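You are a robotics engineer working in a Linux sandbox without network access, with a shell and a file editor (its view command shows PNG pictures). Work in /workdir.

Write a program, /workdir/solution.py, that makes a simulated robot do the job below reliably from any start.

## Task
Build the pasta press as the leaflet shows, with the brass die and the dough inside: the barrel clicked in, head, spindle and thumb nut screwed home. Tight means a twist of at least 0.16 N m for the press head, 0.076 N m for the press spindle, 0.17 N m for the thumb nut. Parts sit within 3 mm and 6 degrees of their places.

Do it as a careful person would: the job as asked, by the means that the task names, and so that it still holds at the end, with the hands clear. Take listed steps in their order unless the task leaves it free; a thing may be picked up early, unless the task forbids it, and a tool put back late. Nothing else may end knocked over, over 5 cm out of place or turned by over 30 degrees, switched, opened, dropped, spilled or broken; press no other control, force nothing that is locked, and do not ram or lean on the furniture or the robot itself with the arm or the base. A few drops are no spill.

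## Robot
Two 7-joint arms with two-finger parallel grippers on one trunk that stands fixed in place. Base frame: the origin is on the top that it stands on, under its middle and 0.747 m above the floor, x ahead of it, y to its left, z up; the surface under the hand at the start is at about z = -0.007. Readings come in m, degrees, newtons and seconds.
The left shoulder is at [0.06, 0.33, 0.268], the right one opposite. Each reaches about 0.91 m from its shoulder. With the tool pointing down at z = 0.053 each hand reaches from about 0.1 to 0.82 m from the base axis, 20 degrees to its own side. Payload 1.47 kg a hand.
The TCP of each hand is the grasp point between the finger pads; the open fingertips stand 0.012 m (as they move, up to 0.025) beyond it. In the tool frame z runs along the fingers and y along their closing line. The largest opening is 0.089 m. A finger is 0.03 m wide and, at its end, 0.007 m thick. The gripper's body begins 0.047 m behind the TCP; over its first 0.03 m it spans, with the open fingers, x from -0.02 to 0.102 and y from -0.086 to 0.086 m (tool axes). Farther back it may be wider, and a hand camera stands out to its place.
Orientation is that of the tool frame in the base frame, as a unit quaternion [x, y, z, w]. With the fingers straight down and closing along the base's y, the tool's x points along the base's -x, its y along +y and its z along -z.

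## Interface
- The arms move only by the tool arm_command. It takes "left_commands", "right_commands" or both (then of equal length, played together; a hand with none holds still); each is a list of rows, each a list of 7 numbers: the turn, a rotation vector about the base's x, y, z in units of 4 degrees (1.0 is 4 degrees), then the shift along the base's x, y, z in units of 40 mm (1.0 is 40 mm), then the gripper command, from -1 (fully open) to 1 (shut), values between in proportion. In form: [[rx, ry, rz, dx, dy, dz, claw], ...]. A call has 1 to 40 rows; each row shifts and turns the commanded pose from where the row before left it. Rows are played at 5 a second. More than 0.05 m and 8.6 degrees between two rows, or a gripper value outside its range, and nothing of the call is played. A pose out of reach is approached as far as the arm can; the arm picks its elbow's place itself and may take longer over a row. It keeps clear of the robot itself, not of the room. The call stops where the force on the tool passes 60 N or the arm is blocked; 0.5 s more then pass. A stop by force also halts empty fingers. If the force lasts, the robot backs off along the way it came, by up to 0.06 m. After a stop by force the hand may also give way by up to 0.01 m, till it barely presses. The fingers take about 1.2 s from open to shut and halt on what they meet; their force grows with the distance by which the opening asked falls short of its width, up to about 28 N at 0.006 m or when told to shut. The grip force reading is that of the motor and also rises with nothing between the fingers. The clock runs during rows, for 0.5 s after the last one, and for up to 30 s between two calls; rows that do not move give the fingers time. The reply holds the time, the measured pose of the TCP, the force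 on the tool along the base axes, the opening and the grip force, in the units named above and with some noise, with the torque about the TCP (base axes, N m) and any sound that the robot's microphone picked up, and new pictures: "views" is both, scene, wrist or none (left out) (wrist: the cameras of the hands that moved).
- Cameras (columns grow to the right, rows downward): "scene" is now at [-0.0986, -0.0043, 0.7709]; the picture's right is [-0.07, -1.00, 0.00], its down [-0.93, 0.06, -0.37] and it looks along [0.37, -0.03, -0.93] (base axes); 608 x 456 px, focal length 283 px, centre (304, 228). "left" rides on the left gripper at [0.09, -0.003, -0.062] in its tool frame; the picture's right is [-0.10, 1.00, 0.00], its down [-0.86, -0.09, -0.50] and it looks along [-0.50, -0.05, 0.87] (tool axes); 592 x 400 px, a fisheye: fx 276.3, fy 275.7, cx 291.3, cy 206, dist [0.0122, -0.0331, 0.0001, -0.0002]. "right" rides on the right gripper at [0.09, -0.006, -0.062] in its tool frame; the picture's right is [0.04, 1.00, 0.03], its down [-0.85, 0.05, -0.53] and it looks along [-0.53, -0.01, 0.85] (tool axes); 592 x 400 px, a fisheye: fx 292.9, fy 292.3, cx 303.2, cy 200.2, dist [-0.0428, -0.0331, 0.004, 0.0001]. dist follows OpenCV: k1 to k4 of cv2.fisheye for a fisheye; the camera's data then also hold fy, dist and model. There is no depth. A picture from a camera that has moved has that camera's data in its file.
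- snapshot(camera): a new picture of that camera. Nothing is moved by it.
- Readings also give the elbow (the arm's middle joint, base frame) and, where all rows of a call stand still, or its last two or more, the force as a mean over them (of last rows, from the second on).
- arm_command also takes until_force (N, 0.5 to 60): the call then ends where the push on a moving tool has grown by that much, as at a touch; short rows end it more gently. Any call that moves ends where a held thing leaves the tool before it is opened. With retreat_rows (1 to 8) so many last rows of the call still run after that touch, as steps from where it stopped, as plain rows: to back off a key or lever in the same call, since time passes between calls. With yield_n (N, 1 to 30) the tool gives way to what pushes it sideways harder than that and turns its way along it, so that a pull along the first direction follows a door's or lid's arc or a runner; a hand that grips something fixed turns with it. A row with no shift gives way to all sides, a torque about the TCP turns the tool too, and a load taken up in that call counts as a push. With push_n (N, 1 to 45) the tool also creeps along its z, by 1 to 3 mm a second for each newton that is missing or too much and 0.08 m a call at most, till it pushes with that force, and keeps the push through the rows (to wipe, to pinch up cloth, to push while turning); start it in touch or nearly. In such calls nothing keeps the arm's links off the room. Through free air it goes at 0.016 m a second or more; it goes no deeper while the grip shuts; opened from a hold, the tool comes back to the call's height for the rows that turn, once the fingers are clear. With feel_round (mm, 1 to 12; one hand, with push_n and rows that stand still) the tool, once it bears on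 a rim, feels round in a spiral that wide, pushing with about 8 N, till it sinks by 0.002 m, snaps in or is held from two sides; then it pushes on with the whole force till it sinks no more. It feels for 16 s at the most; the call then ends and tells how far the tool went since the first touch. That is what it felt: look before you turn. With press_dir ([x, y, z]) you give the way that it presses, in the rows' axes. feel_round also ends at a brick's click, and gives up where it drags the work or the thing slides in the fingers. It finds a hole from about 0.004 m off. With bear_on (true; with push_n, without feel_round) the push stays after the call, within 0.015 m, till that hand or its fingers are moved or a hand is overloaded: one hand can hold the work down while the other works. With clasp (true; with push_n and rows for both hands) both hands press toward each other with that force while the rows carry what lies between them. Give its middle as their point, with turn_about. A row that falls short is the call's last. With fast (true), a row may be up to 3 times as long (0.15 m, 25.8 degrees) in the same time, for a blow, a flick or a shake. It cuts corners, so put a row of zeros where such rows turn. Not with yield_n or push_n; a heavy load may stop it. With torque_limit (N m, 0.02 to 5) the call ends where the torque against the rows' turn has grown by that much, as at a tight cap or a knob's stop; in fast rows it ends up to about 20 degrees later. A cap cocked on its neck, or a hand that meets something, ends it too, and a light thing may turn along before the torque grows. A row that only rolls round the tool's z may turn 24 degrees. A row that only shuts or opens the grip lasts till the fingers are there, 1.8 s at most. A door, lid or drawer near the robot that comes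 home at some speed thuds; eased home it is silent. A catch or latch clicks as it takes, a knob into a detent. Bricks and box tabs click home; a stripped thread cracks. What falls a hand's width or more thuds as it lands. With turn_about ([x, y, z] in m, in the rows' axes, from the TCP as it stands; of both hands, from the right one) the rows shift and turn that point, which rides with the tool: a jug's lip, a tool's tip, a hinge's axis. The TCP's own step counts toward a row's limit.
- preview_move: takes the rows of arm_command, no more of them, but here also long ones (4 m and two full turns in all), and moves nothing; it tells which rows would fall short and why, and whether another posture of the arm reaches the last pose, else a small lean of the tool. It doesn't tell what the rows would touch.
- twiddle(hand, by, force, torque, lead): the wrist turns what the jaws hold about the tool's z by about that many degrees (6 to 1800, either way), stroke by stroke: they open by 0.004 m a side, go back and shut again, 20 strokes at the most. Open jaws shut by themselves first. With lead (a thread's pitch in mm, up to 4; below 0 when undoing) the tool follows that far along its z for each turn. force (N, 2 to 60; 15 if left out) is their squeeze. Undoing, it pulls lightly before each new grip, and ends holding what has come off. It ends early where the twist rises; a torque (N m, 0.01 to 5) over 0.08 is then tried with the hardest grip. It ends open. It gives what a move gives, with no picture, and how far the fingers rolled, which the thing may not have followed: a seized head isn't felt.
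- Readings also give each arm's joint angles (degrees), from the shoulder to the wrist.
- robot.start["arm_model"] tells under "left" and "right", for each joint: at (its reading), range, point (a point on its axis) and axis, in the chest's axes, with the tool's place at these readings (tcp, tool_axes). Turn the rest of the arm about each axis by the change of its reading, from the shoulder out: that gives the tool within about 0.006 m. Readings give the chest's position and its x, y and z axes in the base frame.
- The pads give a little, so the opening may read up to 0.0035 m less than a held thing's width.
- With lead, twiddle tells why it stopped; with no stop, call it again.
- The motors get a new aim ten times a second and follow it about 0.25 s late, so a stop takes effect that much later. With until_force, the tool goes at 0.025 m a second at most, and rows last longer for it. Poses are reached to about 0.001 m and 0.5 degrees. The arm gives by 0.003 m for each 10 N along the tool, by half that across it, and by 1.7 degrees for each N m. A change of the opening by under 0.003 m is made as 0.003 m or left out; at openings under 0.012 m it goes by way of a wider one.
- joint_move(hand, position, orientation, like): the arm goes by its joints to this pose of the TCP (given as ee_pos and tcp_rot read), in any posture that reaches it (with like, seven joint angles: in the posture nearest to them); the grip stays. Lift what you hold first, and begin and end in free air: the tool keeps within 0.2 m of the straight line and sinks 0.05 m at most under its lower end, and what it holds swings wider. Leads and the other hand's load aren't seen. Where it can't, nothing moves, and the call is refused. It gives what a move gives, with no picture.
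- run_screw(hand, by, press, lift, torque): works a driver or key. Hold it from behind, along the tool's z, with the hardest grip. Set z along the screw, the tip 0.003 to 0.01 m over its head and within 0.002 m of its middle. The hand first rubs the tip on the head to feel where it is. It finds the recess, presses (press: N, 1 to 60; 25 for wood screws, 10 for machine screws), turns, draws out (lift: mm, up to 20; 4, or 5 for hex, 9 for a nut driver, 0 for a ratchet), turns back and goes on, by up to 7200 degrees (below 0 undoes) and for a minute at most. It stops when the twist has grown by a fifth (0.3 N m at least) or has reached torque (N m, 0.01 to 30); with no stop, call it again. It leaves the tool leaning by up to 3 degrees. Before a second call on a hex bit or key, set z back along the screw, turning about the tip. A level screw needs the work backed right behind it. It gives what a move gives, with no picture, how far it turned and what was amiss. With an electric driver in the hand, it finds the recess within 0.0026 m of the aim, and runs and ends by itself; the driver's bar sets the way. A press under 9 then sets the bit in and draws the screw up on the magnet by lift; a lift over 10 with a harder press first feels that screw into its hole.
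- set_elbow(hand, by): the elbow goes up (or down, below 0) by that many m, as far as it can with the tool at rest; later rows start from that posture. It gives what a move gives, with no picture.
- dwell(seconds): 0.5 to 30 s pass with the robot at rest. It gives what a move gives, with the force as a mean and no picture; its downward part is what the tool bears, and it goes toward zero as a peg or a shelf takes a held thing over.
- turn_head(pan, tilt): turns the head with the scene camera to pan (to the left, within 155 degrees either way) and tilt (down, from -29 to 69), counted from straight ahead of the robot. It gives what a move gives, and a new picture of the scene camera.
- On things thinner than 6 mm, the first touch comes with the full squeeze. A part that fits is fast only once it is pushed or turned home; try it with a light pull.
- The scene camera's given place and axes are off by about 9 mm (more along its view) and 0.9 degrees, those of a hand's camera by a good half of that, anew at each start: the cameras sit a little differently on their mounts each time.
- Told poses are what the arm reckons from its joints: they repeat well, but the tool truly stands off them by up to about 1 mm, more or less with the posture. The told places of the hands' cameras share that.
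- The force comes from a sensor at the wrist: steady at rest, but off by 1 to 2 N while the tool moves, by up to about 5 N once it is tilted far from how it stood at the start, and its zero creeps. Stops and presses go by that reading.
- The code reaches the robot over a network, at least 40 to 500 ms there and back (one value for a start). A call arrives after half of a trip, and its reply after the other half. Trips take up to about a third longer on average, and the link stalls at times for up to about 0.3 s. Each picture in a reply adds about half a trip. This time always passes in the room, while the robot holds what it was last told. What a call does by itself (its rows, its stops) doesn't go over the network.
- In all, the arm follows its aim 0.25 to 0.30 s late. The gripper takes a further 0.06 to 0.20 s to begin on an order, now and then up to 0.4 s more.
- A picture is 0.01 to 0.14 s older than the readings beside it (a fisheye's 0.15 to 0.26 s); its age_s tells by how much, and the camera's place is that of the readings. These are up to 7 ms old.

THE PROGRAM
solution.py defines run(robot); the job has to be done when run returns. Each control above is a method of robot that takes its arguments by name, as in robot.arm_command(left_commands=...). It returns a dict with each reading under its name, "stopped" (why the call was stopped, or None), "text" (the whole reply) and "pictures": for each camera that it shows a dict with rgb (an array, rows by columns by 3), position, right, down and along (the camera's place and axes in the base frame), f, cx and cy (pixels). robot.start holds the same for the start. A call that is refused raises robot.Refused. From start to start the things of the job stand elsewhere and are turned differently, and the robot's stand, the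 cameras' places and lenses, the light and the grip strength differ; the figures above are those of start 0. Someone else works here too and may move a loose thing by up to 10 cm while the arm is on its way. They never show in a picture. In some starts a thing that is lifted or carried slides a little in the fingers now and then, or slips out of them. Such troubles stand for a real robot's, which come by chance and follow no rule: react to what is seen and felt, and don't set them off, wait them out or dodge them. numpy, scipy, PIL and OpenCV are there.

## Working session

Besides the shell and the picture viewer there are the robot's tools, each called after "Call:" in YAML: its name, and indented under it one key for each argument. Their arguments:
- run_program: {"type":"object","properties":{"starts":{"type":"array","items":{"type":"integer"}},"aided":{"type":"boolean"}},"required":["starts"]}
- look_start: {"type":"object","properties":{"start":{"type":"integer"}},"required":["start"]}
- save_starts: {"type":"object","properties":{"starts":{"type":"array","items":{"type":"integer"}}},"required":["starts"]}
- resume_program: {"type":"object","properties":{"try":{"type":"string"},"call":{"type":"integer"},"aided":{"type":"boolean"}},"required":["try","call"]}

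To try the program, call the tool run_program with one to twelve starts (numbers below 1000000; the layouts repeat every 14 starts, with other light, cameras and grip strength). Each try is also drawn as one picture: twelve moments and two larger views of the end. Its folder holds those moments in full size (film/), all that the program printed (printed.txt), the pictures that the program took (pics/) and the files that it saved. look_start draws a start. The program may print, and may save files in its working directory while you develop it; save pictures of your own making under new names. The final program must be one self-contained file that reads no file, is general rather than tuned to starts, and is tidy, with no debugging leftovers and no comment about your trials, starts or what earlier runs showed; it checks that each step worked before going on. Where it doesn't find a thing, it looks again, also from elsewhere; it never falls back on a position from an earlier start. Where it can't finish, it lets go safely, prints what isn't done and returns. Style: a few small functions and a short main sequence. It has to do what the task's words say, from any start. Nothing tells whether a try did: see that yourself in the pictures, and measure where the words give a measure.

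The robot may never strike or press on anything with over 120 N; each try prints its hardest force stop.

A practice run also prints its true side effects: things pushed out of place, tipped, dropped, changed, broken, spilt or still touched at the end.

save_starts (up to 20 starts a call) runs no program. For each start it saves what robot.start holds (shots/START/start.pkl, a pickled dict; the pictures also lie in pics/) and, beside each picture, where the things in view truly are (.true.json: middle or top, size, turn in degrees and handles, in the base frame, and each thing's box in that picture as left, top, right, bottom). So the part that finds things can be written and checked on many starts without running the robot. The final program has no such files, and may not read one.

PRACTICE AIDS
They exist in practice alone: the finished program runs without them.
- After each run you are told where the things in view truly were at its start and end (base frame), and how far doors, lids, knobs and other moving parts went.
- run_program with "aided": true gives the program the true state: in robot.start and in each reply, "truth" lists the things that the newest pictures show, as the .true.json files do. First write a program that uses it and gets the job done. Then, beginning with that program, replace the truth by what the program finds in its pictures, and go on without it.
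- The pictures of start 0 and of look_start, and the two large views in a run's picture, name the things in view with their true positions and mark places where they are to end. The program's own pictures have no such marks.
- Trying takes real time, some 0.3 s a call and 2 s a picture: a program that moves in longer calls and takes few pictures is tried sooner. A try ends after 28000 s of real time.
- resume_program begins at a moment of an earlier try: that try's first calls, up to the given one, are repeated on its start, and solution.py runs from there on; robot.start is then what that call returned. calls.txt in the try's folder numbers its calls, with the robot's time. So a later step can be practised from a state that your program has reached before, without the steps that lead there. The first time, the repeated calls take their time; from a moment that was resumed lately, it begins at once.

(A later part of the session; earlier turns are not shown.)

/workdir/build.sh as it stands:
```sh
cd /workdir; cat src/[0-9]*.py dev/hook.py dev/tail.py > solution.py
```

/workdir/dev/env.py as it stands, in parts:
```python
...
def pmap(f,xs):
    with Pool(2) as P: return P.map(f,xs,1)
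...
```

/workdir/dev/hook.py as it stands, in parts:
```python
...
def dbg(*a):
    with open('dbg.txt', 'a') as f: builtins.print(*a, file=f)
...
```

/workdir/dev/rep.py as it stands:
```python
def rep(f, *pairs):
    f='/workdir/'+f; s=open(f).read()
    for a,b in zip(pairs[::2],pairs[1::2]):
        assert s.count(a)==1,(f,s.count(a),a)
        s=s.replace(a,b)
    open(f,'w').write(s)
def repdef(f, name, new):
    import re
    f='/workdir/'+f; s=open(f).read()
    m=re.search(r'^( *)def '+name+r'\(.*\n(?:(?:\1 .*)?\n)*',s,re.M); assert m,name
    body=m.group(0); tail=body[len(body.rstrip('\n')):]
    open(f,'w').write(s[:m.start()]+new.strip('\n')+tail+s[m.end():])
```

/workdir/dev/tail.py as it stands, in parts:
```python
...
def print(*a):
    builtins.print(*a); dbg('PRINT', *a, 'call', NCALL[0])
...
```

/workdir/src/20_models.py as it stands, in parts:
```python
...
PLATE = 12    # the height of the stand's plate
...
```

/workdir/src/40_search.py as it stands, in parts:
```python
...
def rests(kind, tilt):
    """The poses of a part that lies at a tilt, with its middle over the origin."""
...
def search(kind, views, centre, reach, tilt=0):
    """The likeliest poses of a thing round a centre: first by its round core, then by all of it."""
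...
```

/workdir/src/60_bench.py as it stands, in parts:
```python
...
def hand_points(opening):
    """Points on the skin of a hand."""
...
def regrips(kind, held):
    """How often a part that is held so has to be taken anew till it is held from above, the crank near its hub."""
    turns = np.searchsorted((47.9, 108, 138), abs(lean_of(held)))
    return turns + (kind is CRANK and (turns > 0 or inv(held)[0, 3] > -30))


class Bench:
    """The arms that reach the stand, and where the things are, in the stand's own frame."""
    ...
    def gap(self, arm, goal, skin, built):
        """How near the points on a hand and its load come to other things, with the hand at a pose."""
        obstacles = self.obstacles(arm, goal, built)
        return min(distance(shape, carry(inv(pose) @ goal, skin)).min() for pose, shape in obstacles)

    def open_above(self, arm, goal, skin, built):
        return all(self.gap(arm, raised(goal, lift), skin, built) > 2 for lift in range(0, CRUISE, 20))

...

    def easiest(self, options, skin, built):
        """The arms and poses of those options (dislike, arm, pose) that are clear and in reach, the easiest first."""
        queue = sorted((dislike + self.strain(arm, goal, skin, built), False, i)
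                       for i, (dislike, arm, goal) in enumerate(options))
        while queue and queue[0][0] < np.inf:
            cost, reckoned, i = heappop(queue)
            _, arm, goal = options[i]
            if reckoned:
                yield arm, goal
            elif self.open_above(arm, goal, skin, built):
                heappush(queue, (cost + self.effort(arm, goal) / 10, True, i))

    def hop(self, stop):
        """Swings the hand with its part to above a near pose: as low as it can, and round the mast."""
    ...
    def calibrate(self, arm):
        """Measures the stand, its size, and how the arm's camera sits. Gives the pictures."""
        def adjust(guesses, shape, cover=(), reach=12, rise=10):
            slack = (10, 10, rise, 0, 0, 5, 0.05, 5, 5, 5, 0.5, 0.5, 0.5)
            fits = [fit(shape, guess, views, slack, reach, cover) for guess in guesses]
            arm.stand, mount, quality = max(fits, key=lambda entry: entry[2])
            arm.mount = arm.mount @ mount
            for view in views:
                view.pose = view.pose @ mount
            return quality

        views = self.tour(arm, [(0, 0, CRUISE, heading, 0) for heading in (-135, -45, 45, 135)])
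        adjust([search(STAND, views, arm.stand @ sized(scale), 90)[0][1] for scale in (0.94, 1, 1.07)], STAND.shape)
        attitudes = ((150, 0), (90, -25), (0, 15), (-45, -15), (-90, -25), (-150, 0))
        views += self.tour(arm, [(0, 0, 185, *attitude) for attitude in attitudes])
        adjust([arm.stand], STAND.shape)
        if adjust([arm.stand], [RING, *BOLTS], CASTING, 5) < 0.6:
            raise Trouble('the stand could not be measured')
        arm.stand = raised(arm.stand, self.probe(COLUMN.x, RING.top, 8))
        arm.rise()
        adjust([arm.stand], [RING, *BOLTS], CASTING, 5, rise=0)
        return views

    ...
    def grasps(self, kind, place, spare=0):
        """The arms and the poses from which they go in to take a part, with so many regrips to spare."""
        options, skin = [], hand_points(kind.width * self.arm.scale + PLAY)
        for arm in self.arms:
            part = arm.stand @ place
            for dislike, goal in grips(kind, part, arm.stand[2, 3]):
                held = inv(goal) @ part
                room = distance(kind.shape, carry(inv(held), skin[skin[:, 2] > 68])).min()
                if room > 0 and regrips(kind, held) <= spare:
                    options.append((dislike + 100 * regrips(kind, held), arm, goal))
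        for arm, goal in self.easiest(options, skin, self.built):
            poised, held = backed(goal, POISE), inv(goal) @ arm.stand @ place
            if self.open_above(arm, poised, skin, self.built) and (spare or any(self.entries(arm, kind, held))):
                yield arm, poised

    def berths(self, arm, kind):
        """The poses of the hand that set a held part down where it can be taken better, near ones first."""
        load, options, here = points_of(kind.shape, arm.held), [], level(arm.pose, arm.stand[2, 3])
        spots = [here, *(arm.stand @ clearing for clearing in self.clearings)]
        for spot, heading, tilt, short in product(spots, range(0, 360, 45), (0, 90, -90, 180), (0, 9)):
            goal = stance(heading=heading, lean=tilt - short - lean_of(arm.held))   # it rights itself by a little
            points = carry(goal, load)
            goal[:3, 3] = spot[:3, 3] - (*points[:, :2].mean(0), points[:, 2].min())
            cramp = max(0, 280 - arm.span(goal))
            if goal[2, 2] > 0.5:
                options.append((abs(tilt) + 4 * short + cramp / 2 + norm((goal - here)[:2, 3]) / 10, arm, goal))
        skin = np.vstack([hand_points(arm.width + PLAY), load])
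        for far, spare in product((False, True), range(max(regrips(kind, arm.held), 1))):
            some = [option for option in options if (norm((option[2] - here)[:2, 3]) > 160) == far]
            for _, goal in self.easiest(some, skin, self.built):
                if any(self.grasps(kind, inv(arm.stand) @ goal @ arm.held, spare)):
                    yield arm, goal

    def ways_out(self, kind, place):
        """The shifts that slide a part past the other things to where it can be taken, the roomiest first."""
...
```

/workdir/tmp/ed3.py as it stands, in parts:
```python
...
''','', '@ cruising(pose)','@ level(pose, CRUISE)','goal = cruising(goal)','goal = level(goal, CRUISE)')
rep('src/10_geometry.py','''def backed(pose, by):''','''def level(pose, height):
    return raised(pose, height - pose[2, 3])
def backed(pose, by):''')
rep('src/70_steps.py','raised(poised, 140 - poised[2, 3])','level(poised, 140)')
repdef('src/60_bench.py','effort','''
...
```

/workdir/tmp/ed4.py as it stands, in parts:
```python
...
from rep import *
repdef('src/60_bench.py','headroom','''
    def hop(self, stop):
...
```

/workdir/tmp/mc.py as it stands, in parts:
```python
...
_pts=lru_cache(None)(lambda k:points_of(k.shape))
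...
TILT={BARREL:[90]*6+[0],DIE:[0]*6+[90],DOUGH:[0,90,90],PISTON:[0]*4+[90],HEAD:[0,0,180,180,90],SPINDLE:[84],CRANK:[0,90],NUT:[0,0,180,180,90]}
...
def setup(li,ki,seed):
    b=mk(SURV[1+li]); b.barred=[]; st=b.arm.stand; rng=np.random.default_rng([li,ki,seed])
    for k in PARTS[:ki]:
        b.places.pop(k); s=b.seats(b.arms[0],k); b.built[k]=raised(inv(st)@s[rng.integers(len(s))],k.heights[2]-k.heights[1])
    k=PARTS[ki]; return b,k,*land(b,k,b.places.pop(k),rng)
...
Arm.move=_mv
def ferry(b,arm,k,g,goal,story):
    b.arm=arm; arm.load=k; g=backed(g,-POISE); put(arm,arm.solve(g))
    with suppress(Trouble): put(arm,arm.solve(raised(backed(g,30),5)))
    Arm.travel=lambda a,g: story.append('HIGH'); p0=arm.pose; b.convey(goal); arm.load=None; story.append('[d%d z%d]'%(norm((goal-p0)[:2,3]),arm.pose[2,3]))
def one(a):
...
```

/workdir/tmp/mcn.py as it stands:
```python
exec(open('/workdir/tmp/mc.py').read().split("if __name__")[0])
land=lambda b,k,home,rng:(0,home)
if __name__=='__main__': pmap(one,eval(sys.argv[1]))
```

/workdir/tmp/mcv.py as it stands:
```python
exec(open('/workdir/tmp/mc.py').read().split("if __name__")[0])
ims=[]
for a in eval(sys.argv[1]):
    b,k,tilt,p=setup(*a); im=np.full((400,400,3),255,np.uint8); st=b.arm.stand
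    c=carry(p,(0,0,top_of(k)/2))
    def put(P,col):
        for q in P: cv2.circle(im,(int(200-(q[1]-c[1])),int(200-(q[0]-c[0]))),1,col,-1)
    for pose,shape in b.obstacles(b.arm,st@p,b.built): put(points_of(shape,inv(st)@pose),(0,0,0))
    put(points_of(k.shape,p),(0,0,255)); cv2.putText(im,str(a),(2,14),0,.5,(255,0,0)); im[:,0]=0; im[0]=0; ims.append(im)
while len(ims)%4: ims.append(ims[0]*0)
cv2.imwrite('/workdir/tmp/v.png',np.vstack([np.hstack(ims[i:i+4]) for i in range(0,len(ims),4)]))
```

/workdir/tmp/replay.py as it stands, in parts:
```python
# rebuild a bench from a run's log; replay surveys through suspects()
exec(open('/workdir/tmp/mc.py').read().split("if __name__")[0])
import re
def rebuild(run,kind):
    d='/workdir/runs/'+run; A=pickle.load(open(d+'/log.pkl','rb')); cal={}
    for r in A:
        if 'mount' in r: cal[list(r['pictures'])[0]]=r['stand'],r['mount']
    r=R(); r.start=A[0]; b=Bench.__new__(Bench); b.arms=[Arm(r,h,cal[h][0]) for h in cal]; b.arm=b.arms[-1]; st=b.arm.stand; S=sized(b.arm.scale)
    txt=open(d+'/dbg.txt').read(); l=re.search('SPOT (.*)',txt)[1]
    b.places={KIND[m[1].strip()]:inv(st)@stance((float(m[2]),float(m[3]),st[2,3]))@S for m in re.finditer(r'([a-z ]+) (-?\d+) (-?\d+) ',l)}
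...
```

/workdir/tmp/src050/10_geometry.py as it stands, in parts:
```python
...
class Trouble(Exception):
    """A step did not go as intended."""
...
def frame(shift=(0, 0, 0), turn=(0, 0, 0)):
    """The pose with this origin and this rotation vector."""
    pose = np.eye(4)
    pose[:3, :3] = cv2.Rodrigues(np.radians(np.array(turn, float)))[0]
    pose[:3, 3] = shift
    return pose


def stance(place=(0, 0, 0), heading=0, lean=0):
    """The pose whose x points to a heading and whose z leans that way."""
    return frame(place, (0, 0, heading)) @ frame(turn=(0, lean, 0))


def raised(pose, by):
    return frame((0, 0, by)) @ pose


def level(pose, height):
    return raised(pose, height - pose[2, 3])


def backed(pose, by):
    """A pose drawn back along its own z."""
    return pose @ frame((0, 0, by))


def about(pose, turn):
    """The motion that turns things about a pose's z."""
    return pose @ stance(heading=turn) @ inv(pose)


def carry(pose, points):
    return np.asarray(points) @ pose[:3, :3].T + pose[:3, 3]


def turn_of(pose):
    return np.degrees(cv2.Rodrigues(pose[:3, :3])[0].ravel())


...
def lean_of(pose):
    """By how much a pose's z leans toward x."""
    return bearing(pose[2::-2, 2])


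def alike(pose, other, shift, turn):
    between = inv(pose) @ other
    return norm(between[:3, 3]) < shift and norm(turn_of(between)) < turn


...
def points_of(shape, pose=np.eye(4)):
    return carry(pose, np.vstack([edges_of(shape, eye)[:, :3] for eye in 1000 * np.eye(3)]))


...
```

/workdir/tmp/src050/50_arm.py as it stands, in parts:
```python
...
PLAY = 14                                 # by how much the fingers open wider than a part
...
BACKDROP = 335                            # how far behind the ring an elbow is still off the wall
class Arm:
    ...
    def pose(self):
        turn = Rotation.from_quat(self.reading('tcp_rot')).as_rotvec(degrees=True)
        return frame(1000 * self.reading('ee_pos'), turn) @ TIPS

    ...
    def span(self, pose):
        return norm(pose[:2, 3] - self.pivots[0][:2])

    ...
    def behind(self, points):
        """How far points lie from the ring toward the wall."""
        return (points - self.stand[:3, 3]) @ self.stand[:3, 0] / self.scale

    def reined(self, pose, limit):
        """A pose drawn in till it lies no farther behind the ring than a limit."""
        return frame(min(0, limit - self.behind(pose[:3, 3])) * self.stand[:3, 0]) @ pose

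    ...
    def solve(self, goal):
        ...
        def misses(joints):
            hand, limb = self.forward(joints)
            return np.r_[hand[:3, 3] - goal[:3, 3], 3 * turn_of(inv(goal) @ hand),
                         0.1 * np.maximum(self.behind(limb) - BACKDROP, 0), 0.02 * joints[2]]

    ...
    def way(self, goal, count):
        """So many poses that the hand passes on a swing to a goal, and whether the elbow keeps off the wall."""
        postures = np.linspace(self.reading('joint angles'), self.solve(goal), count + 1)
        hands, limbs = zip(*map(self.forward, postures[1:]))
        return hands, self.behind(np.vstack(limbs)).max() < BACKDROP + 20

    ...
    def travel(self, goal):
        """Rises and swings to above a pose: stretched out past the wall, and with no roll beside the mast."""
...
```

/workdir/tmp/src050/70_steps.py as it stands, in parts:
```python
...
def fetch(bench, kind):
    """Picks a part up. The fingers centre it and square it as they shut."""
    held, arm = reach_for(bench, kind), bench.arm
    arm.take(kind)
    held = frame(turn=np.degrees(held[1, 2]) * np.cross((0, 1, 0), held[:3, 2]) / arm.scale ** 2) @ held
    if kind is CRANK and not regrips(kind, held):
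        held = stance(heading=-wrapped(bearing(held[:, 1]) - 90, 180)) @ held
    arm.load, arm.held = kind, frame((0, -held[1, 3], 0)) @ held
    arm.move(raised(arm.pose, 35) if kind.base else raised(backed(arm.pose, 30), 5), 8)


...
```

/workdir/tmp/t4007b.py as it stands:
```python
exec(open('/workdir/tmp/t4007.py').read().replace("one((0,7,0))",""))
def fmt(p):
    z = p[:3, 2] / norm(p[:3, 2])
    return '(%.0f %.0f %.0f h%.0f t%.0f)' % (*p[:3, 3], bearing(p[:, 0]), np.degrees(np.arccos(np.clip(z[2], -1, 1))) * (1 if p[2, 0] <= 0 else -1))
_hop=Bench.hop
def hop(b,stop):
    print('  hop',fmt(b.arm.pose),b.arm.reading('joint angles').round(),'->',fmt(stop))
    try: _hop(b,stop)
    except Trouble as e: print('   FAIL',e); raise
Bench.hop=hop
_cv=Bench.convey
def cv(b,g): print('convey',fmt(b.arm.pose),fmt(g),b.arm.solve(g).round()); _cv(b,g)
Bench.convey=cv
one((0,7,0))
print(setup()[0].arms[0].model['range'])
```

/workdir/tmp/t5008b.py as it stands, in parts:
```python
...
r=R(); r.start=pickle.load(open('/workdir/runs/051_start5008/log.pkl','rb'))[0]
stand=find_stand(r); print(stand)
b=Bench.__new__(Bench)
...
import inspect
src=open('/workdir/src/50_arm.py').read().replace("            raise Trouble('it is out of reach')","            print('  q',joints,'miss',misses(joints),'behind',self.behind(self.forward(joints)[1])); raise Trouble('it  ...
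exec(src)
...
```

```bash
cd /workdir && cat tmp/tfs.txt; grep -E "^(555|556|652|73[0-2]) " runs/051_start5005/dbg.txt | cut -c1-290; python3 - <<'E'
import glob,re,numpy as np
for f in sorted(glob.glob('/workdir/runs/0[345]*_start*/dbg.txt')):
    L=open(f).read().split('\n'); c=None
    for i,l in enumerate(L):
        m=re.match(r'CAL \w+ \((\S+) (\S+) (\S+) h(\S+)',l)
        if m: c=list(map(float,m.groups()))
        if 'left the tool' in l and c:
            loc=lambda x,y:(lambda z:'%4d %4d'%(z.real,z.imag))(complex(x-c[0],y-c[1])*np.exp(-1j*np.radians(c[3])))
            m=re.search(r'\((\S+) (\S+) (\S+) h\S+ t(\S+)\)',l); x,y,z,t=map(float,m.groups())
            name=next((k[6:].split(':')[0] for k in L[i:] if k.startswith('PRINT')),'')
            idn=next((k for k in L[i:] if k.startswith(('IDENT','DONE','PRINT Stopped'))),'')
            m=re.search(r'IDENT.* (\S+) \((\S+) (\S+) (\S+) h\S+ t(\S+)\)',idn)
            print(f.split('/')[3],'%-10s'%name,l.split()[1][-10:],loc(x,y),'z%3d'%z,'->',(loc(float(m[2]),float(m[3]))+' z%s t%s s%s'%(m[4],m[5],m[1])) if m else idn[:14])
E
```

```text
555 lower/creep/feel r t1235 (150.7 -70.7 35.1 h179.6 t15.6) F -0.4 -0.5 0.8 w24.8 27.7 q 67 -19 13 170 -23 28 -79  stopped in row 21 (right hand): the force on the tool changed by as much as was asked; the commanded pose now lies on the row's line, as far along as 
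556 install/free_hand/feel r t1236 (150.7 -70.7 35.1 h179.6 t15.7) F 0.0 -0.3 0.8 w24.8 27.8 q 67 -19 13 170 -23 28 -79  stopped in row 3 (right hand): the force on the tool changed by as much as was asked; the commanded pose now lies on the row's line, as far along as t
652 reach_for/creep/feel r t1488 (114.2 -97.4 18.6 h-138.3 t0.1) F -0.1 -0.2 2.2 w35.7 0.1 q 77 -22 -1 175 0 27 -144  stopped in row 11 (right hand): the force on the tool changed by as much as was asked; the commanded pose now lies on the row's line, as far along as 
730 convey/hop/move r t1695 (87.2 -165.0 66.8 h105.8 t12.8) F -0.29 -0.29 -0.31 w24.8 27.5 q 85 -44 6 175 -3 59 -14 
731 convey/hop/swing r t1697 (75.3 -124.8 66.7 h53.4 t-16.0) F -0.2 0.1 -0.7 w24.8 28.2 q 90 -35 11 172 -9 52 52 
732 convey/hop/swing r t1699 (55.9 -119.0 66.4 h16.8 t-15.2) F -0.4 -0.1 1.1 w0.0 22.7 q 98 -39 8 174 -11 49 97 like 101 -36 11 173 -14 50 119  stopped (right hand): the held thing left the tool; the commanded pose is now the measured one
030_start120            avel/swing  109  101 z320 -> 
031_start107 piston     /rise/move  -39  141 z321 -> DONE piston (2
031_start111 barrel     avel/swing   26   45 z324 -> 
031_start120 barrel     avel/swing    5   85 z325 -> 
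033_start111 piston     fetch/move  -91  203 z 38 ->  -93  207 z-8.5 t0.0 s0.86
033_start111 thumb nut  fetch/move  -74 -244 z 31 ->  -68 -247 z-8.6 t0.0 s0.83
033_start111 thumb nut  /hop/swing   16 -189 z 29 ->   15 -201 z4.3 t90.7 s0.56
033_start115 dough      /grip/rest  150  205 z 16 ->  149  203 z-0.7 t0.0 s0.47
035_start113 topple failed dough it slipped out of the fingers /grip/rest  139  158 z 12 ->  133  155 z-7.9 t0.0 s0.60
035_start120 barrel     y/hop/move    7   97 z210 ->    6   97 z-5.1 t0.0 s0.68
035_start120 crank      y/hop/move -112  -45 z197 ->   20 -145 z7.5 t-87.9 s0.50
035_start125 topple failed dough it slipped out of the fingers /grip/rest   77  189 z 12 ->   74  195 z-8.8 t0.0 s0.58
035_start125 topple failed crank it slipped out of the fingers /hop/swing -115  -96 z 31 -> -137 -148 z3.4 t-89.8 s0.45
035_start125 thumb nut  /hop/swing -118 -198 z293 -> -126 -202 z-8.8 t0.0 s0.88
035_start126 brass die  fetch/move   15  184 z 36 ->   -3  183 z12.6 t91.9 s0.50
042_start1002 brass die  /rise/move -184  202 z313 -> -174  198 z-6.1 t0.0 s0.79
042_start1002 dough      /hop/swing   83   47 z135 ->  141  -29 z11.6 t88.3 s0.80
042_start1005 barrel     y/hop/move  116   31 z150 ->  123    7 z16.3 t89.3 s0.53
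042_start1005 crank      /grip/rest    3  102 z 10 -> DONE dough (20
042_start1005 thumb nut  /hop/swing -148  -95 z 53 -> -168  -97 z-5.2 t0.0 s0.73
042_start1005 thumb nut  y/hop/move  108 -137 z121 ->  131  -80 z9.7 t180.0 s0.59
042_start111 barrel     /hop/swing   35   70 z 87 ->   77  121 z12.7 t-89.9 s0.49
042_start115 The pasta press is built. call 533 /grip/rest  150  205 z 14 -> DONE dough (18
044_start1002 barrel     /hop/swing    4   75 z152 ->    8  123 z16.4 t-90.1 s0.44
044_start1002 crank      /grip/rest -124  -82 z -1 -> -121 -130 z-6.1 t0.0 s0.64
044_start1005 crank      /grip/rest    3  102 z 10 -> DONE dough (20
044_start1005 thumb nut  y/hop/move  108 -137 z168 ->  107 -138 z-5.0 t0.0 s0.87
044_start111 brass die  avel/swing   24   19 z322 ->   30  383 z19.2 t92.4 s0.24
044_start201 head       y/hop/move  -20 -127 z 74 ->  -23 -128 z20.2 t180.0 s0.58
044_start201 topple failed crank it slipped out of the fingers /hop/swing -116    0 z 31 -> -102  -32 z3.3 t-87.9 s0.41
044_start204 topple failed brass die it slipped out of the fingers fetch/move -191  204 z 37 -> -189  204 z-5.6 t0.0 s0.74
044_start204 piston     /grip/rest -181  210 z 12 -> DONE dough (19
044_start204 piston     y/hop/move  -91  192 z136 ->  -78  196 z-5.5 t0.0 s0.84
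044_start204 topple failed crank it slipped out of the fingers creep/feel   67  122 z 71 ->  -32  149 z7.0 t-90.5 s0.38
044_start204 thumb nut  /hop/swing   87 -186 z 35 ->  121 -217 z10.1 t180.0 s0.63
044_start205 brass die  /hop/swing -129  153 z 42 -> -151  127 z-2.9 t0.0 s0.63
044_start205 brass die  y/hop/move -149  128 z 70 -> -148  118 z-2.9 t0.0 s0.63
045_start2002 thumb nut  fetch/move   -4 -267 z 34 -> PRINT Stopped,
045_start2005 brass die  /hop/swing  -51  192 z 42 ->  -44  196 z-0.2 t0.0 s0.76
045_start2007 spindle    fetch/move   67 -169 z 87 ->   67 -168 z-8.1 t0.0 s0.53
045_start2010 dough      y/hop/move  118   79 z136 ->  119   79 z-5.2 t0.0 s0.89
045_start2010 dough      /hop/swing   67   29 z166 ->   72  102 z12.6 t92.4 s0.88
045_start2010 crank      fetch/move -126  -79 z 28 -> -104 -124 z-5.2 t0.0 s0.73
045_start2013 crank      /grip/rest   29  169 z 11 -> DONE dough (20
046_start3010 brass die  fetch/move  -99  215 z 38 -> -128  206 z-6.2 t0.0 s0.70
046_start3010 The pasta press is built. call 654 /grip/rest  116  238 z 10 -> DONE dough (20
046_start3011 barrel     y/hop/move   51   84 z158 ->  107  102 z10.9 t89.7 s0.50
046_start3011 piston     /hop/swing  -21   77 z111 ->    4  131 z-9.5 t0.0 s0.74
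046_start3015 barrel     fetch/move  115   55 z 88 ->  116   56 z-8.7 t0.0 s0.65
046_start3015 thumb nut  y/hop/move  -10 -158 z154 ->    9 -135 z7.0 t180.0 s0.55
046_start3015 thumb nut  /hop/swing  -11  167 z103 -> PRINT Stopped,
046_start3018 head       /grip/rest  169  160 z 11 -> DONE dough (19
046_start3019 spindle    fetch/move   50 -148 z 90 ->   49 -149 z-3.3 t0.0 s0.53
049_start4004 brass die  y/hop/move  -45   82 z201 ->  -76   98 z-6.3 t0.0 s0.71
049_start4004 brass die  /hop/swing  -55   59 z113 ->  -74   28 z-6.3 t0.0 s0.59
049_start4007 piston     fetch/move  -95  185 z 45 ->  -96  186 z-0.6 t0.0 s0.77
049_start4007 thumb nut  y/hop/move   59 -192 z199 ->  111 -197 z13.9 t180.0 s0.59
049_start4007 thumb nut  /hop/swing    6 -199 z232 -> PRINT Stopped,
049_start4008 barrel     y/hop/move  -87   37 z184 ->  -41  118 z9.8 t-90.1 s0.51
049_start4016 piston     /grip/rest   87   97 z  7 -> DONE dough (44
051_start5001 dough      y/hop/move   60   53 z199 -> PRINT Stopped,
051_start5005 crank      /hop/swing -151  -93 z 66 ->  -66 -120 z10.0 t-90.2 s0.51
```

```bash
cd /workdir && python3 - <<'E'
exec(open('dev/rep.py').read())
rep('src/10_geometry.py','''def about(pose, turn):''','''def lifted(pose):
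    """A pose drawn back along its own z till it is well off the bench."""
    return backed(pose, 35 / pose[2, 2])


def about(pose, turn):''')
rep('src/70_steps.py',"raised(backed(arm.pose, 30), 5)","lifted(arm.pose)")
rep('src/60_bench.py',
'''    def easiest(self, options, skin, built):''','''    def easiest(self, options, skin, built, way_out=np.copy):''',
'''            elif self.open_above(arm, goal, skin, built):''','''            elif self.open_above(arm, way_out(goal), skin, built):''',
'''        for arm, goal in self.easiest(options, skin, self.built):
            poised''','''        for arm, goal in self.easiest(options, skin, self.built, lifted):
            poised''',
'''                if any(self.grasps(kind, inv(arm.stand) @ goal @ arm.held, spare)):
''','''                place = inv(arm.stand) @ goal @ arm.held
                if self.gap(arm, goal, load, self.built) > 15 and any(self.grasps(kind, place, spare)):
''')
repdef('src/60_bench.py','convey','''
    def skim(self, goal):
        """Carries a part to above a pose in low hops, where it would not fall far. Tells whether it got there."""
        arm = self.arm
        between = inv(level(arm.pose, 0)) @ level(goal, 0)
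        with suppress(Trouble):
            for stop in arm.way(goal, 1 + int(norm([*between[:3, 3], *turn_of(between)]) / 50))[0]:
                self.hop(arm.reined(stop, max(arm.behind(goal[:3, 3]), 60)))
        return alike(level(arm.pose, 0), level(goal, 0), 10, 5)

    def convey(self, goal):
        """Brings the hand above a pose. A part that is to be set upright is turned first, so it would not roll."""
        arm = self.arm
        if arm.load and (goal @ arm.held)[2, 2] > 0.7 > (arm.pose @ arm.held)[2, 2]:
            self.skim(raised(arm.pose, 50) @ stance(lean=-lean_of(arm.held) + lean_of(inv(arm.pose))))
        if not (arm.load and self.skim(goal)):
            arm.travel(goal)
''')
rep('tmp/mc.py',"raised(backed(g,30),5)","lifted(g)")
s=open('tmp/mc.py').read()
s=s.replace("p0=arm.pose; b.convey(goal); arm.load=None; story.append('[d%d z%d]'%(norm((goal-p0)[:2,3]),arm.pose[2,3]))","p0=arm.pose; TZ[0]=0; b.convey(goal); arm.load=None; story.append('[d%d z%d T%d]'%(norm((goal-p0)[:2,3]),arm.pose[2,3],TZ[0]))")
s=s.replace("def ferry(","""TZ=[0]; _hp0=Bench.hop
def _hp1(b,stop):
    a=abs((b.arm.pose@b.arm.held)[2,2]); _hp0(b,stop)
    if min(a,abs((b.arm.pose@b.arm.held)[2,2]))<.8*b.arm.scale: TZ[0]=b.arm.pose[2,3]
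Bench.hop=_hp1
def ferry(""")
open('tmp/mc.py','w').write(s)
open('tmp/mcp.py','w').write('''exec(open('/workdir/tmp/mc.py').read().split("if __name__")[0])
def land(b,k,home,rng):
    arm=b.arms[0]; st=arm.stand; far=st@frame((150,0,0)); tilt=rng.choice(TILT[k])
    while True:
        p=stance((rng.uniform(-35,75),np.sign(home[1,3])*rng.uniform(15,58),PLATE),rng.uniform(0,360))@rests(k,tilt)[0]
        if b.gap(arm,far,carry(inv(far)@st@p,_pts(k)),b.built)>0: return tilt,p
if __name__=='__main__': pmap(one,eval(sys.argv[1]))
''')
E
cat tmp/tfs.txt; export OMP_NUM_THREADS=1; time timeout 560 python3 tmp/mcp.py "[(l,k,0) for l in range(14) for k in (1,2,7)]" > tmp/mcp.txt 2>&1; cut -c1-130 tmp/mcp.txt
```

```text
(0, 1, 0)|6|brass die|90|[26, 49]|NOPERCH|14
(0, 7, 0)|6|thumb nut|180|[58, -56]|s70/16 g-48 [d119 z71 T71] b99 g0 [d17 z46 T46] b90 g-48 [d261 z296 T101] ok|47
(1, 1, 0)|9|brass die|0|[32, 37]|g24 [d64 z204 T0] ok|6
(1, 2, 0)|9|dough|90|[11, 27]|NOPERCH|22
(0, 2, 0)|6|dough|0|[31, 21]|NOPERCH|104
(2, 1, 0)|2|brass die|90|[-30, 35]|NOPERCH|20
(2, 2, 0)|2|dough|0|[7, 42]|g24 [d60 z208 T0] ok|6
(1, 7, 0)|9|thumb nut|0|[61, -26]|NOPERCH|148
(3, 1, 0)|3|brass die|0|[10, 30]|g32 [d53 z208 T0] ok|7
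(3, 2, 0)|3|dough|90|[-30, 35]|NOPERCH|19
(3, 7, 0)|3|thumb nut|0|[70, -25]|NOPERCH|103
(2, 7, 0)|2|thumb nut|0|[-5, -30]|NOPERCH|239
(4, 1, 0)|4|brass die|90|[13, 21]|NOPERCH|8
(4, 2, 0)|4|dough|90|[-18, 45]|s40/24 g-16 [d73 z87 T87] b90 g-48 [d117 z187 T187] ok|8
(5, 1, 0)|7|brass die|0|[17, 45]|g24 [d65 z205 T0] ok|3
(4, 7, 0)|4|thumb nut|0|[-34, -42]|g-48 [d101 z242 T0] b0 g0 [d113 z253 T0] ok|13
(5, 2, 0)|7|dough|90|[30, 45]|NOPERCH|9
(5, 7, 0)|7|thumb nut|90|[-13, -35]|NOPERCH|10
(6, 2, 0)|11|dough|90|[-11, 49]|g-48 [d78 z201 T156] ok|3
(6, 7, 0)|11|thumb nut|0|[46, -44]|g16 [d72 z272 T0] ok|4
(7, 1, 0)|12|brass die|0|[-23, 23]|g32 [d47 z201 T0] ok|2
(7, 2, 0)|12|dough|0|[68, 44]|g8 [d83 z205 T0] ok|2
(6, 1, 0)|11|brass die|0|[34, 28]|NOPERCH|68
(7, 7, 0)|12|thumb nut|180|[25, -36]|NOPERCH|49
(8, 2, 0)|13|dough|0|[8, 42]|g32 [d57 z208 T0] ok|3
(8, 1, 0)|13|brass die|0|[38, 25]|NOPERCH|47
(9, 1, 0)|0|brass die|0|[6, 55]|g24 [d73 z201 T0] ok|3
(8, 7, 0)|13|thumb nut|0|[70, -25]|NOPERCH|53
(9, 7, 0)|0|thumb nut|0|[62, -56]|g-32 [d89 z313 T0] ok|4
(9, 2, 0)|0|dough|90|[62, 46]|s40/0 g0 [d94 z93 T93] b90 g-48 HIGH [d131 z41 T41] ok|13
(10, 1, 0)|8|brass die|0|[48, 53]|g16 [d82 z201 T0] ok|3
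(10, 2, 0)|8|dough|0|[71, 34]|g8 [d86 z208 T0] ok|3
(11, 1, 0)|1|brass die|0|[66, 55]|g0 [d81 z179 T0] ok|6
(11, 2, 0)|1|dough|90|[30, 27]|NOPERCH|5
(10, 7, 0)|8|thumb nut|90|[-4, -46]|NOPERCH|13
(11, 7, 0)|1|thumb nut|0|[21, -40]|g-56 [d165 z273 T273] b0 g8 [d117 z254 T0] ok|21
(12, 2, 0)|5|dough|0|[-18, 45]|g24 [d62 z206 T0] ok|4
real	9m20.015s
user	0m0.482s
sys	0m0.108s
```

```bash
cd /workdir && pkill -f mcp.py; ps aux --sort=-%cpu | head -6 | cut -c1-150; sleep 240; cat tmp/tfs.txt
```

```text
USER       PID %CPU %MEM    VSZ   RSS TTY      STAT START   TIME COMMAND
root     18965  0.4  0.0      0     0 ?        I    05:25   0:41 [kdamond.0]
root         1  0.3  0.3  66836 14536 ?        S<Ll Jan05   6:40 /process_api --firecracker-init --addr 0.0.0.0:2024 --max-ws-buffer-size 32768 --bloc
root     19633  0.0  0.0      0     0 ?        I    06:07   0:00 [kworker/0:1-cgroup_pidlist_destroy]
root     20213  0.0  0.0      0     0 ?        I    07:41   0:00 [kworker/0:2-virtio_vsock]
0 9/-0.5/q0 9/1.2/q0 9/0.1/q0 13/-0.7/q0 8/-0.5/q0
1 7/0.1/q9 1/-0.1/q10 10/-0.3/q0 2/-0.1/q10 3/-0.8/q7 7/-0.3/q2
2 10/-0.9/q0 9/-1.0/q0 7/-0.4/q0 16/-0.3/q0
3 8/0.0/q0 6/0.2/q0 12/-0.7/q0 5/0.1/q0 5/1.2/q0
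4 8/5.3/q0 7/1.3/q0 7/0.7/q0 18/0.2/q0
5 6/0.2/q7 6/-0.1/q6 4/0.2/q7 6/0.7/q5 10/-0.5/q8 4/0.7/q14 6/-0.1/q5
6 29/-0.1/q0 3/-0.7/q0 17/0.1/q0 15/-1.0/q0 3/0.6/q0 12/0.9/q0 2/-0.3/q0 5/0.1/q0 25/-0.2/q0
7 11/-0.5/q0 23/-0.0/q0 6/4.7/q0 6/0.3/q0 4/0.9/q0
8 10/0.3/q0 9/-0.3/q0 12/0.6/q0 3/-0.0/q0 18/0.7/q0 7/0.5/q0
9 11/0.2/q0 8/0.6/q0 5/-0.3/q0 15/0.8/q0
10 4/-0.3/q13 8/-1.7/q10 7/0.1/q11 2/-0.2/q13 10/-1.5/q1 11/-1.1/q12 7/-0.7/q15 5/1.2/q26
11 14/0.5/q0 10/-0.6/q0 9/0.1/q0 12/0.2/q0
12 6/-0.1/q0 10/0.2/q0 5/0.4/q0 4/-0.2/q1 3/-0.5/q0 6/0.1/q0 4/0.2/q0 7/-0.1/q1 1/0.6/q0
13 4/0.3/q0 4/0.2/q0 5/0.4/q0 12/-0.1/q0 1/-0.5/q0 22/1.3/q0 7/0.3/q0 7/0.5/q0 15/0.2/q0 7/0.2/q0
```

```bash
cd /workdir && python3 - <<'E'
exec(open('dev/rep.py').read())
rep('src/50_arm.py','''    def reined(self, pose, limit):''','''    def overreach(self, points):
        """By how much points of the arm come too near the wall, which lies at least beyond the shoulder."""
        return np.maximum(self.behind(points) - max(BACKDROP, self.behind(self.pivots[0]) + 25), 0)

    def reined(self, pose, limit):''',
'''            return np.r_[hand[:3, 3] - goal[:3, 3], 3 * turn_of(inv(goal) @ hand),
                         0.1 * np.maximum(self.behind(limb) - BACKDROP, 0), 0.02 * joints[2]]''',
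'''            return np.r_[hand[:3, 3] - goal[:3, 3], 3 * turn_of(inv(goal) @ hand),
                         0.1 * self.overreach(limb), 0.02 * joints[2]]''',
"self.behind(np.vstack(limbs)).max() < BACKDROP + 20","self.overreach(np.vstack(limbs)).max() < 20")
rep('src/60_bench.py','''for heading in (-135, -45, 45, 135)])
''','''for heading in (-135, -45, 45, 135)])
        if not views:
            raise Trouble('the stand is out of reach')
''')
E
export OMP_NUM_THREADS=1; sed -i 's/^stand=find_stand(r); print(stand)/stand=stance((522,358,-5),140)/; /^print(.shoulder behind/,$d' tmp/t5008b.py; python3 tmp/t5008b.py | tail -4
time timeout 560 python3 tmp/mcn.py "[(l,k,0) for l in range(14) for k in range(8)]" > tmp/mcn_out.txt 2>&1; python3 tmp/mcs.py tmp/mcn_out.txt | tail -1; grep -E " b[0-9]|HIGH|NO" tmp/mcn_out.txt
```

```text
-135 [ -18.0732   -3.1137   14.1705  101.2011    0.7646   81.8326 -135.6207] [446.3453 352.6436 591.3357] 399.60767826255613 14.170542748583031
-45 [-18.2107  -3.128   14.2911 101.2146   0.7746  81.8316 -45.6397] [446.2797 352.7    591.3358] 399.5611235711621 14.291059518348552
45 [-18.3179  -3.1468  14.3993 101.233    0.7851  81.83    44.3591] [446.1987 352.6309 591.3359] 399.55171717923383 14.399315469179156
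135 [-18.18    -3.1324  14.2785 101.2195   0.775   81.8311 134.3775] [446.2644 352.5746 591.3358] 399.5982364154991 14.278456378057916
TOTAL Counter({'ok': 112})
(0, 1, 0)|6|brass die|0|[-127, 239]|g8 HIGH [d282 z37 T0] ok|6
(2, 6, 0)|2|crank|0|[-128, -157]|g16 [d65 z50 T0] b0 g0 [d109 z284 T0] ok|17
(6, 1, 0)|11|brass die|0|[-174, 222]|g24 HIGH [d273 z70 T0] ok|10
(5, 6, 0)|7|crank|0|[-177, -122]|g16 [d33 z86 T0] b0 g24 HIGH [d218 z54 T0] ok|25
(6, 6, 0)|11|crank|0|[-143, -161]|g16 [d119 z68 T0] b0 g8 [d167 z274 T0] ok|15
real	4m53.786s
user	9m16.009s
sys	0m1.085s
```

```bash
cd /workdir && python3 - <<'E'
exec(open('dev/rep.py').read())
repdef('src/60_bench.py','berths','''
    def berths(self, arm, kind):
        """The poses of the hand that set a held part down where it can be taken better: upright, or else near by."""
        load, here, good, poor = points_of(kind.shape, arm.held), level(arm.pose, arm.stand[2, 3]), [], []
        spots = [here, *(arm.stand @ clearing for clearing in self.clearings)]
        for spot, heading, tilt, short in product(spots, range(0, 360, 45), (0, 90, -90, 180), (0, 9)):
            goal = stance(heading=heading, lean=tilt - short - lean_of(arm.held))   # it rights itself by a little
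            points = carry(goal, load)
            goal[:3, 3] = spot[:3, 3] - (*points[:, :2].mean(0), points[:, 2].min())
            way, cramp = norm((goal - here)[:2, 3]), max(0, 280 - arm.span(goal)) * bool(tilt)
            if goal[2, 2] > 0.5 and self.gap(arm, goal, load, self.built) > 15:
                dislike = abs(tilt) + 4 * short + cramp / 2 + way / 10
                (poor if tilt and way > 160 else good).append((dislike, arm, goal))
        skin = np.vstack([hand_points(arm.width + PLAY), load])
        for options, spare in product((good, poor), range(max(regrips(kind, arm.held), 1))):
            for _, goal in self.easiest(options, skin, self.built):
                if any(self.grasps(kind, inv(arm.stand) @ goal @ arm.held, spare)):
                    yield arm, goal
''')
s=open('tmp/t4007b.py').read().split('\n',1)[1].replace("one((0,7,0))\nprint(setup()[0].arms[0].model['range'])","for a in eval(sys.argv[1]): one(a)")
open('tmp/mcv.py','w').write('''exec(open('/workdir/tmp/mcn.py').read().replace("if __name__=='__main__': pmap","#"))\n'''+s)
E
export OMP_NUM_THREADS=1; python3 tmp/mcv.py "[(0,1,0),(6,1,0),(5,6,0),(2,6,0),(6,6,0)]" | cut -c1-130; grep -E "free_hand/feel" runs/049_start401[15]/dbg.txt | cut -c1-140
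```

```text
convey (35 -123 38 h136 t8) (193 -357 170 h-4 t8) [-11. -68.   1. 167.  -0.  89.  -7.]
  hop (35 -123 38 h136 t8) [ 99. -29.   3. 174.  -5.  42. -31.] -> (93 -127 58 h116 t8)
   FAIL there is no low way
(0, 1, 0)|6|brass die|0|[-127, 239]|g8 HIGH [d282 z37 T0] ok|5
convey (18 200 41 h-121 t24) (205 0 168 h-57 t24) [ 65.   3.  -1. 118.   3.  83.   6.]
  hop (18 200 41 h-121 t24) [111. -27.   3. 171.  -2.  60.  -6.] -> (21 158 66 h-110 t24)
  hop (33 210 41 h-110 t24) [105. -31.   2. 174.  -1.  61.  -4.] -> (37 116 89 h-100 t24)
  hop (46 202 71 h-100 t24) [ 97. -36.   1. 171.  -0.  69.  -2.] -> (64 77 111 h-89 t24)
   FAIL there is no low way
(6, 1, 0)|11|brass die|0|[-174, 222]|g24 HIGH [d273 z70 T0] ok|11
convey (16 -151 56 h154 t16) (48 -160 21 h45 t16) [ 89. -29.  -8. 177.   9.  45.  31.]
  hop (16 -151 56 h154 t16) [110. -34.   7. 172.  -8.  54. -34.] -> (26 -157 42 h118 t13)
  hop (31 -183 86 h118 t13) [104. -50.   2. 174.  -1.  68. -13.] -> (36 -160 31 h82 t13)
  hop (40 -185 86 h82 t13) [ 95. -52.  -3. 175.   2.  69.  10.] -> (48 -160 21 h45 t16)
convey (139 -165 39 h175 t-24) (211 -20 247 h31 t-24) [ 67. -44.   6. 153. -14.  53.  48.]
  hop (139 -165 39 h175 t-24) [  55.  -27.  -13.  172.   15.   51. -143.] -> (167 -140 66 h147 t-15)
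  hop (167 -140 39 h147 t-15) [  57.  -24.   -8.  170.   13.   44. -108.] -> (189 -112 100 h119 t-7)
  hop (189 -112 174 h119 t-7) [ 57. -41.  -3. 156.   4.  68. -66.] -> (205 -81 141 h90 t-4)
  hop (205 -81 324 h90 t-4) [ 60. -41.   0. 133.  -1.  84. -30.] -> (213 -49 191 h62 t-14)
  hop (213 -49 324 h62 t-14) [ 64. -42.   3. 136.  -6.  75.   6.] -> (211 -20 247 h31 t-24)
(5, 6, 0)|7|crank|0|[-177, -122]|g16 [d32 z86 T0] b0 g-24 [d161 z324 T0] ok|20
convey (54 -177 51 h73 t16) (116 -198 16 h45 t16) [ 63. -31.  -4. 179.   3.  48.  13.]
  hop (54 -177 51 h73 t16) [ 89. -37.  -3. 175.   2.  58.  12.] -> (87 -183 33 h59 t16)
  hop (87 -183 51 h59 t16) [ 76. -39.  -3. 176.   2.  59.  13.] -> (116 -198 16 h45 t16)
convey (164 -130 29 h-125 t0) (199 -26 239 h26 t-0) [ 65. -28.   0. 137.   0.  71.  39.]
  hop (164 -130 29 h-125 t0) [  62.  -30.    0.  177.    0.   32. -173.] -> (180 -93 75 h-177 t0)
  hop (180 -93 224 h-177 t0) [  63.  -43.    0.  149.    0.   74. -120.] -> (191 -63 126 h131 t-0)
  hop (191 -63 284 h131 t-0) [ 64. -36.  -0. 135.  -0.  80. -67.] -> (197 -40 181 h78 t-0)
  hop (197 -40 284 h78 t0) [ 65. -31.   0. 132.   0.  79. -14.] -> (199 -26 239 h26 t-0)
(2, 6, 0)|2|crank|0|[-128, -157]|g16 [d65 z50 T0] b0 g0 [d109 z284 T0] ok|15
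convey (74 -165 54 h72 t16) (67 -101 19 h0 t16) [ 87. -21. -12. 174.  21.  33.  58.]
  hop (74 -165 54 h72 t16) [ 83. -34.  -2. 172.   2.  57.   8.] -> (58 -130 36 h37 t15)
  hop (58 -130 54 h37 t15) [ 85. -32.  -7. 172.   9.  50.  35.] -> (67 -101 19 h-0 t16)
convey (130 -80 34 h-160 t0) (207 8 230 h93 t-0) [ 66. -20.   0. 133.  -0.  68. -26.]
  hop (130 -80 34 h-160 t0) [  74.  -21.   -0.  171.   -0.   31. -126.] -> (150 -46 76 h173 t0)
  hop (150 -46 139 h173 t0) [  72.  -30.    0.  156.   -0.   54. -101.] -> (171 -19 123 h146 t-0)
  hop (171 -19 259 h146 t0) [ 70. -29.   0. 135.  -0.  74. -76.] -> (190 -1 175 h120 t-0)
  hop (190 -1 274 h120 t-0) [ 68. -24.   0. 129.  -0.  75. -51.] -> (207 8 230 h93 t-0)
(6, 6, 0)|11|crank|0|[-143, -161]|g16 [d64 z53 T0] b0 g0 [d117 z273 T0] ok|15
runs/049_start4011/dbg.txt:499 install/free_hand/feel r t1131 (46.8 -161.3 22.9 h44.9 t16.0) F -2.0 -0.9 -0.6 w24.8 28.0 q 86 -29 -4 176 10 
runs/049_start4015/dbg.txt:498 install/free_hand/feel r t1117 (66.5 -102.2 19.5 h0.0 t15.9) F -0.4 -0.7 0.2 w23.6 27.5 q 84 -21 -9 174 22 33
```

```bash
cd /workdir && awk 'length>118{print FILENAME": "FNR}' src/*.py; sh build.sh && python3 -c "import ast;ast.parse(open('solution.py').read())" && rm -rf tmp/src052 && cp -r src tmp/src052
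(OMP_NUM_THREADS=1 nohup nice -n 19 python3 tmp/mc.py "[(l,k,s) for s in range(2) for l in range(14) for k in range(8)]" > tmp/mc52.txt 2>&1 &)
```

```text
(no output)
```

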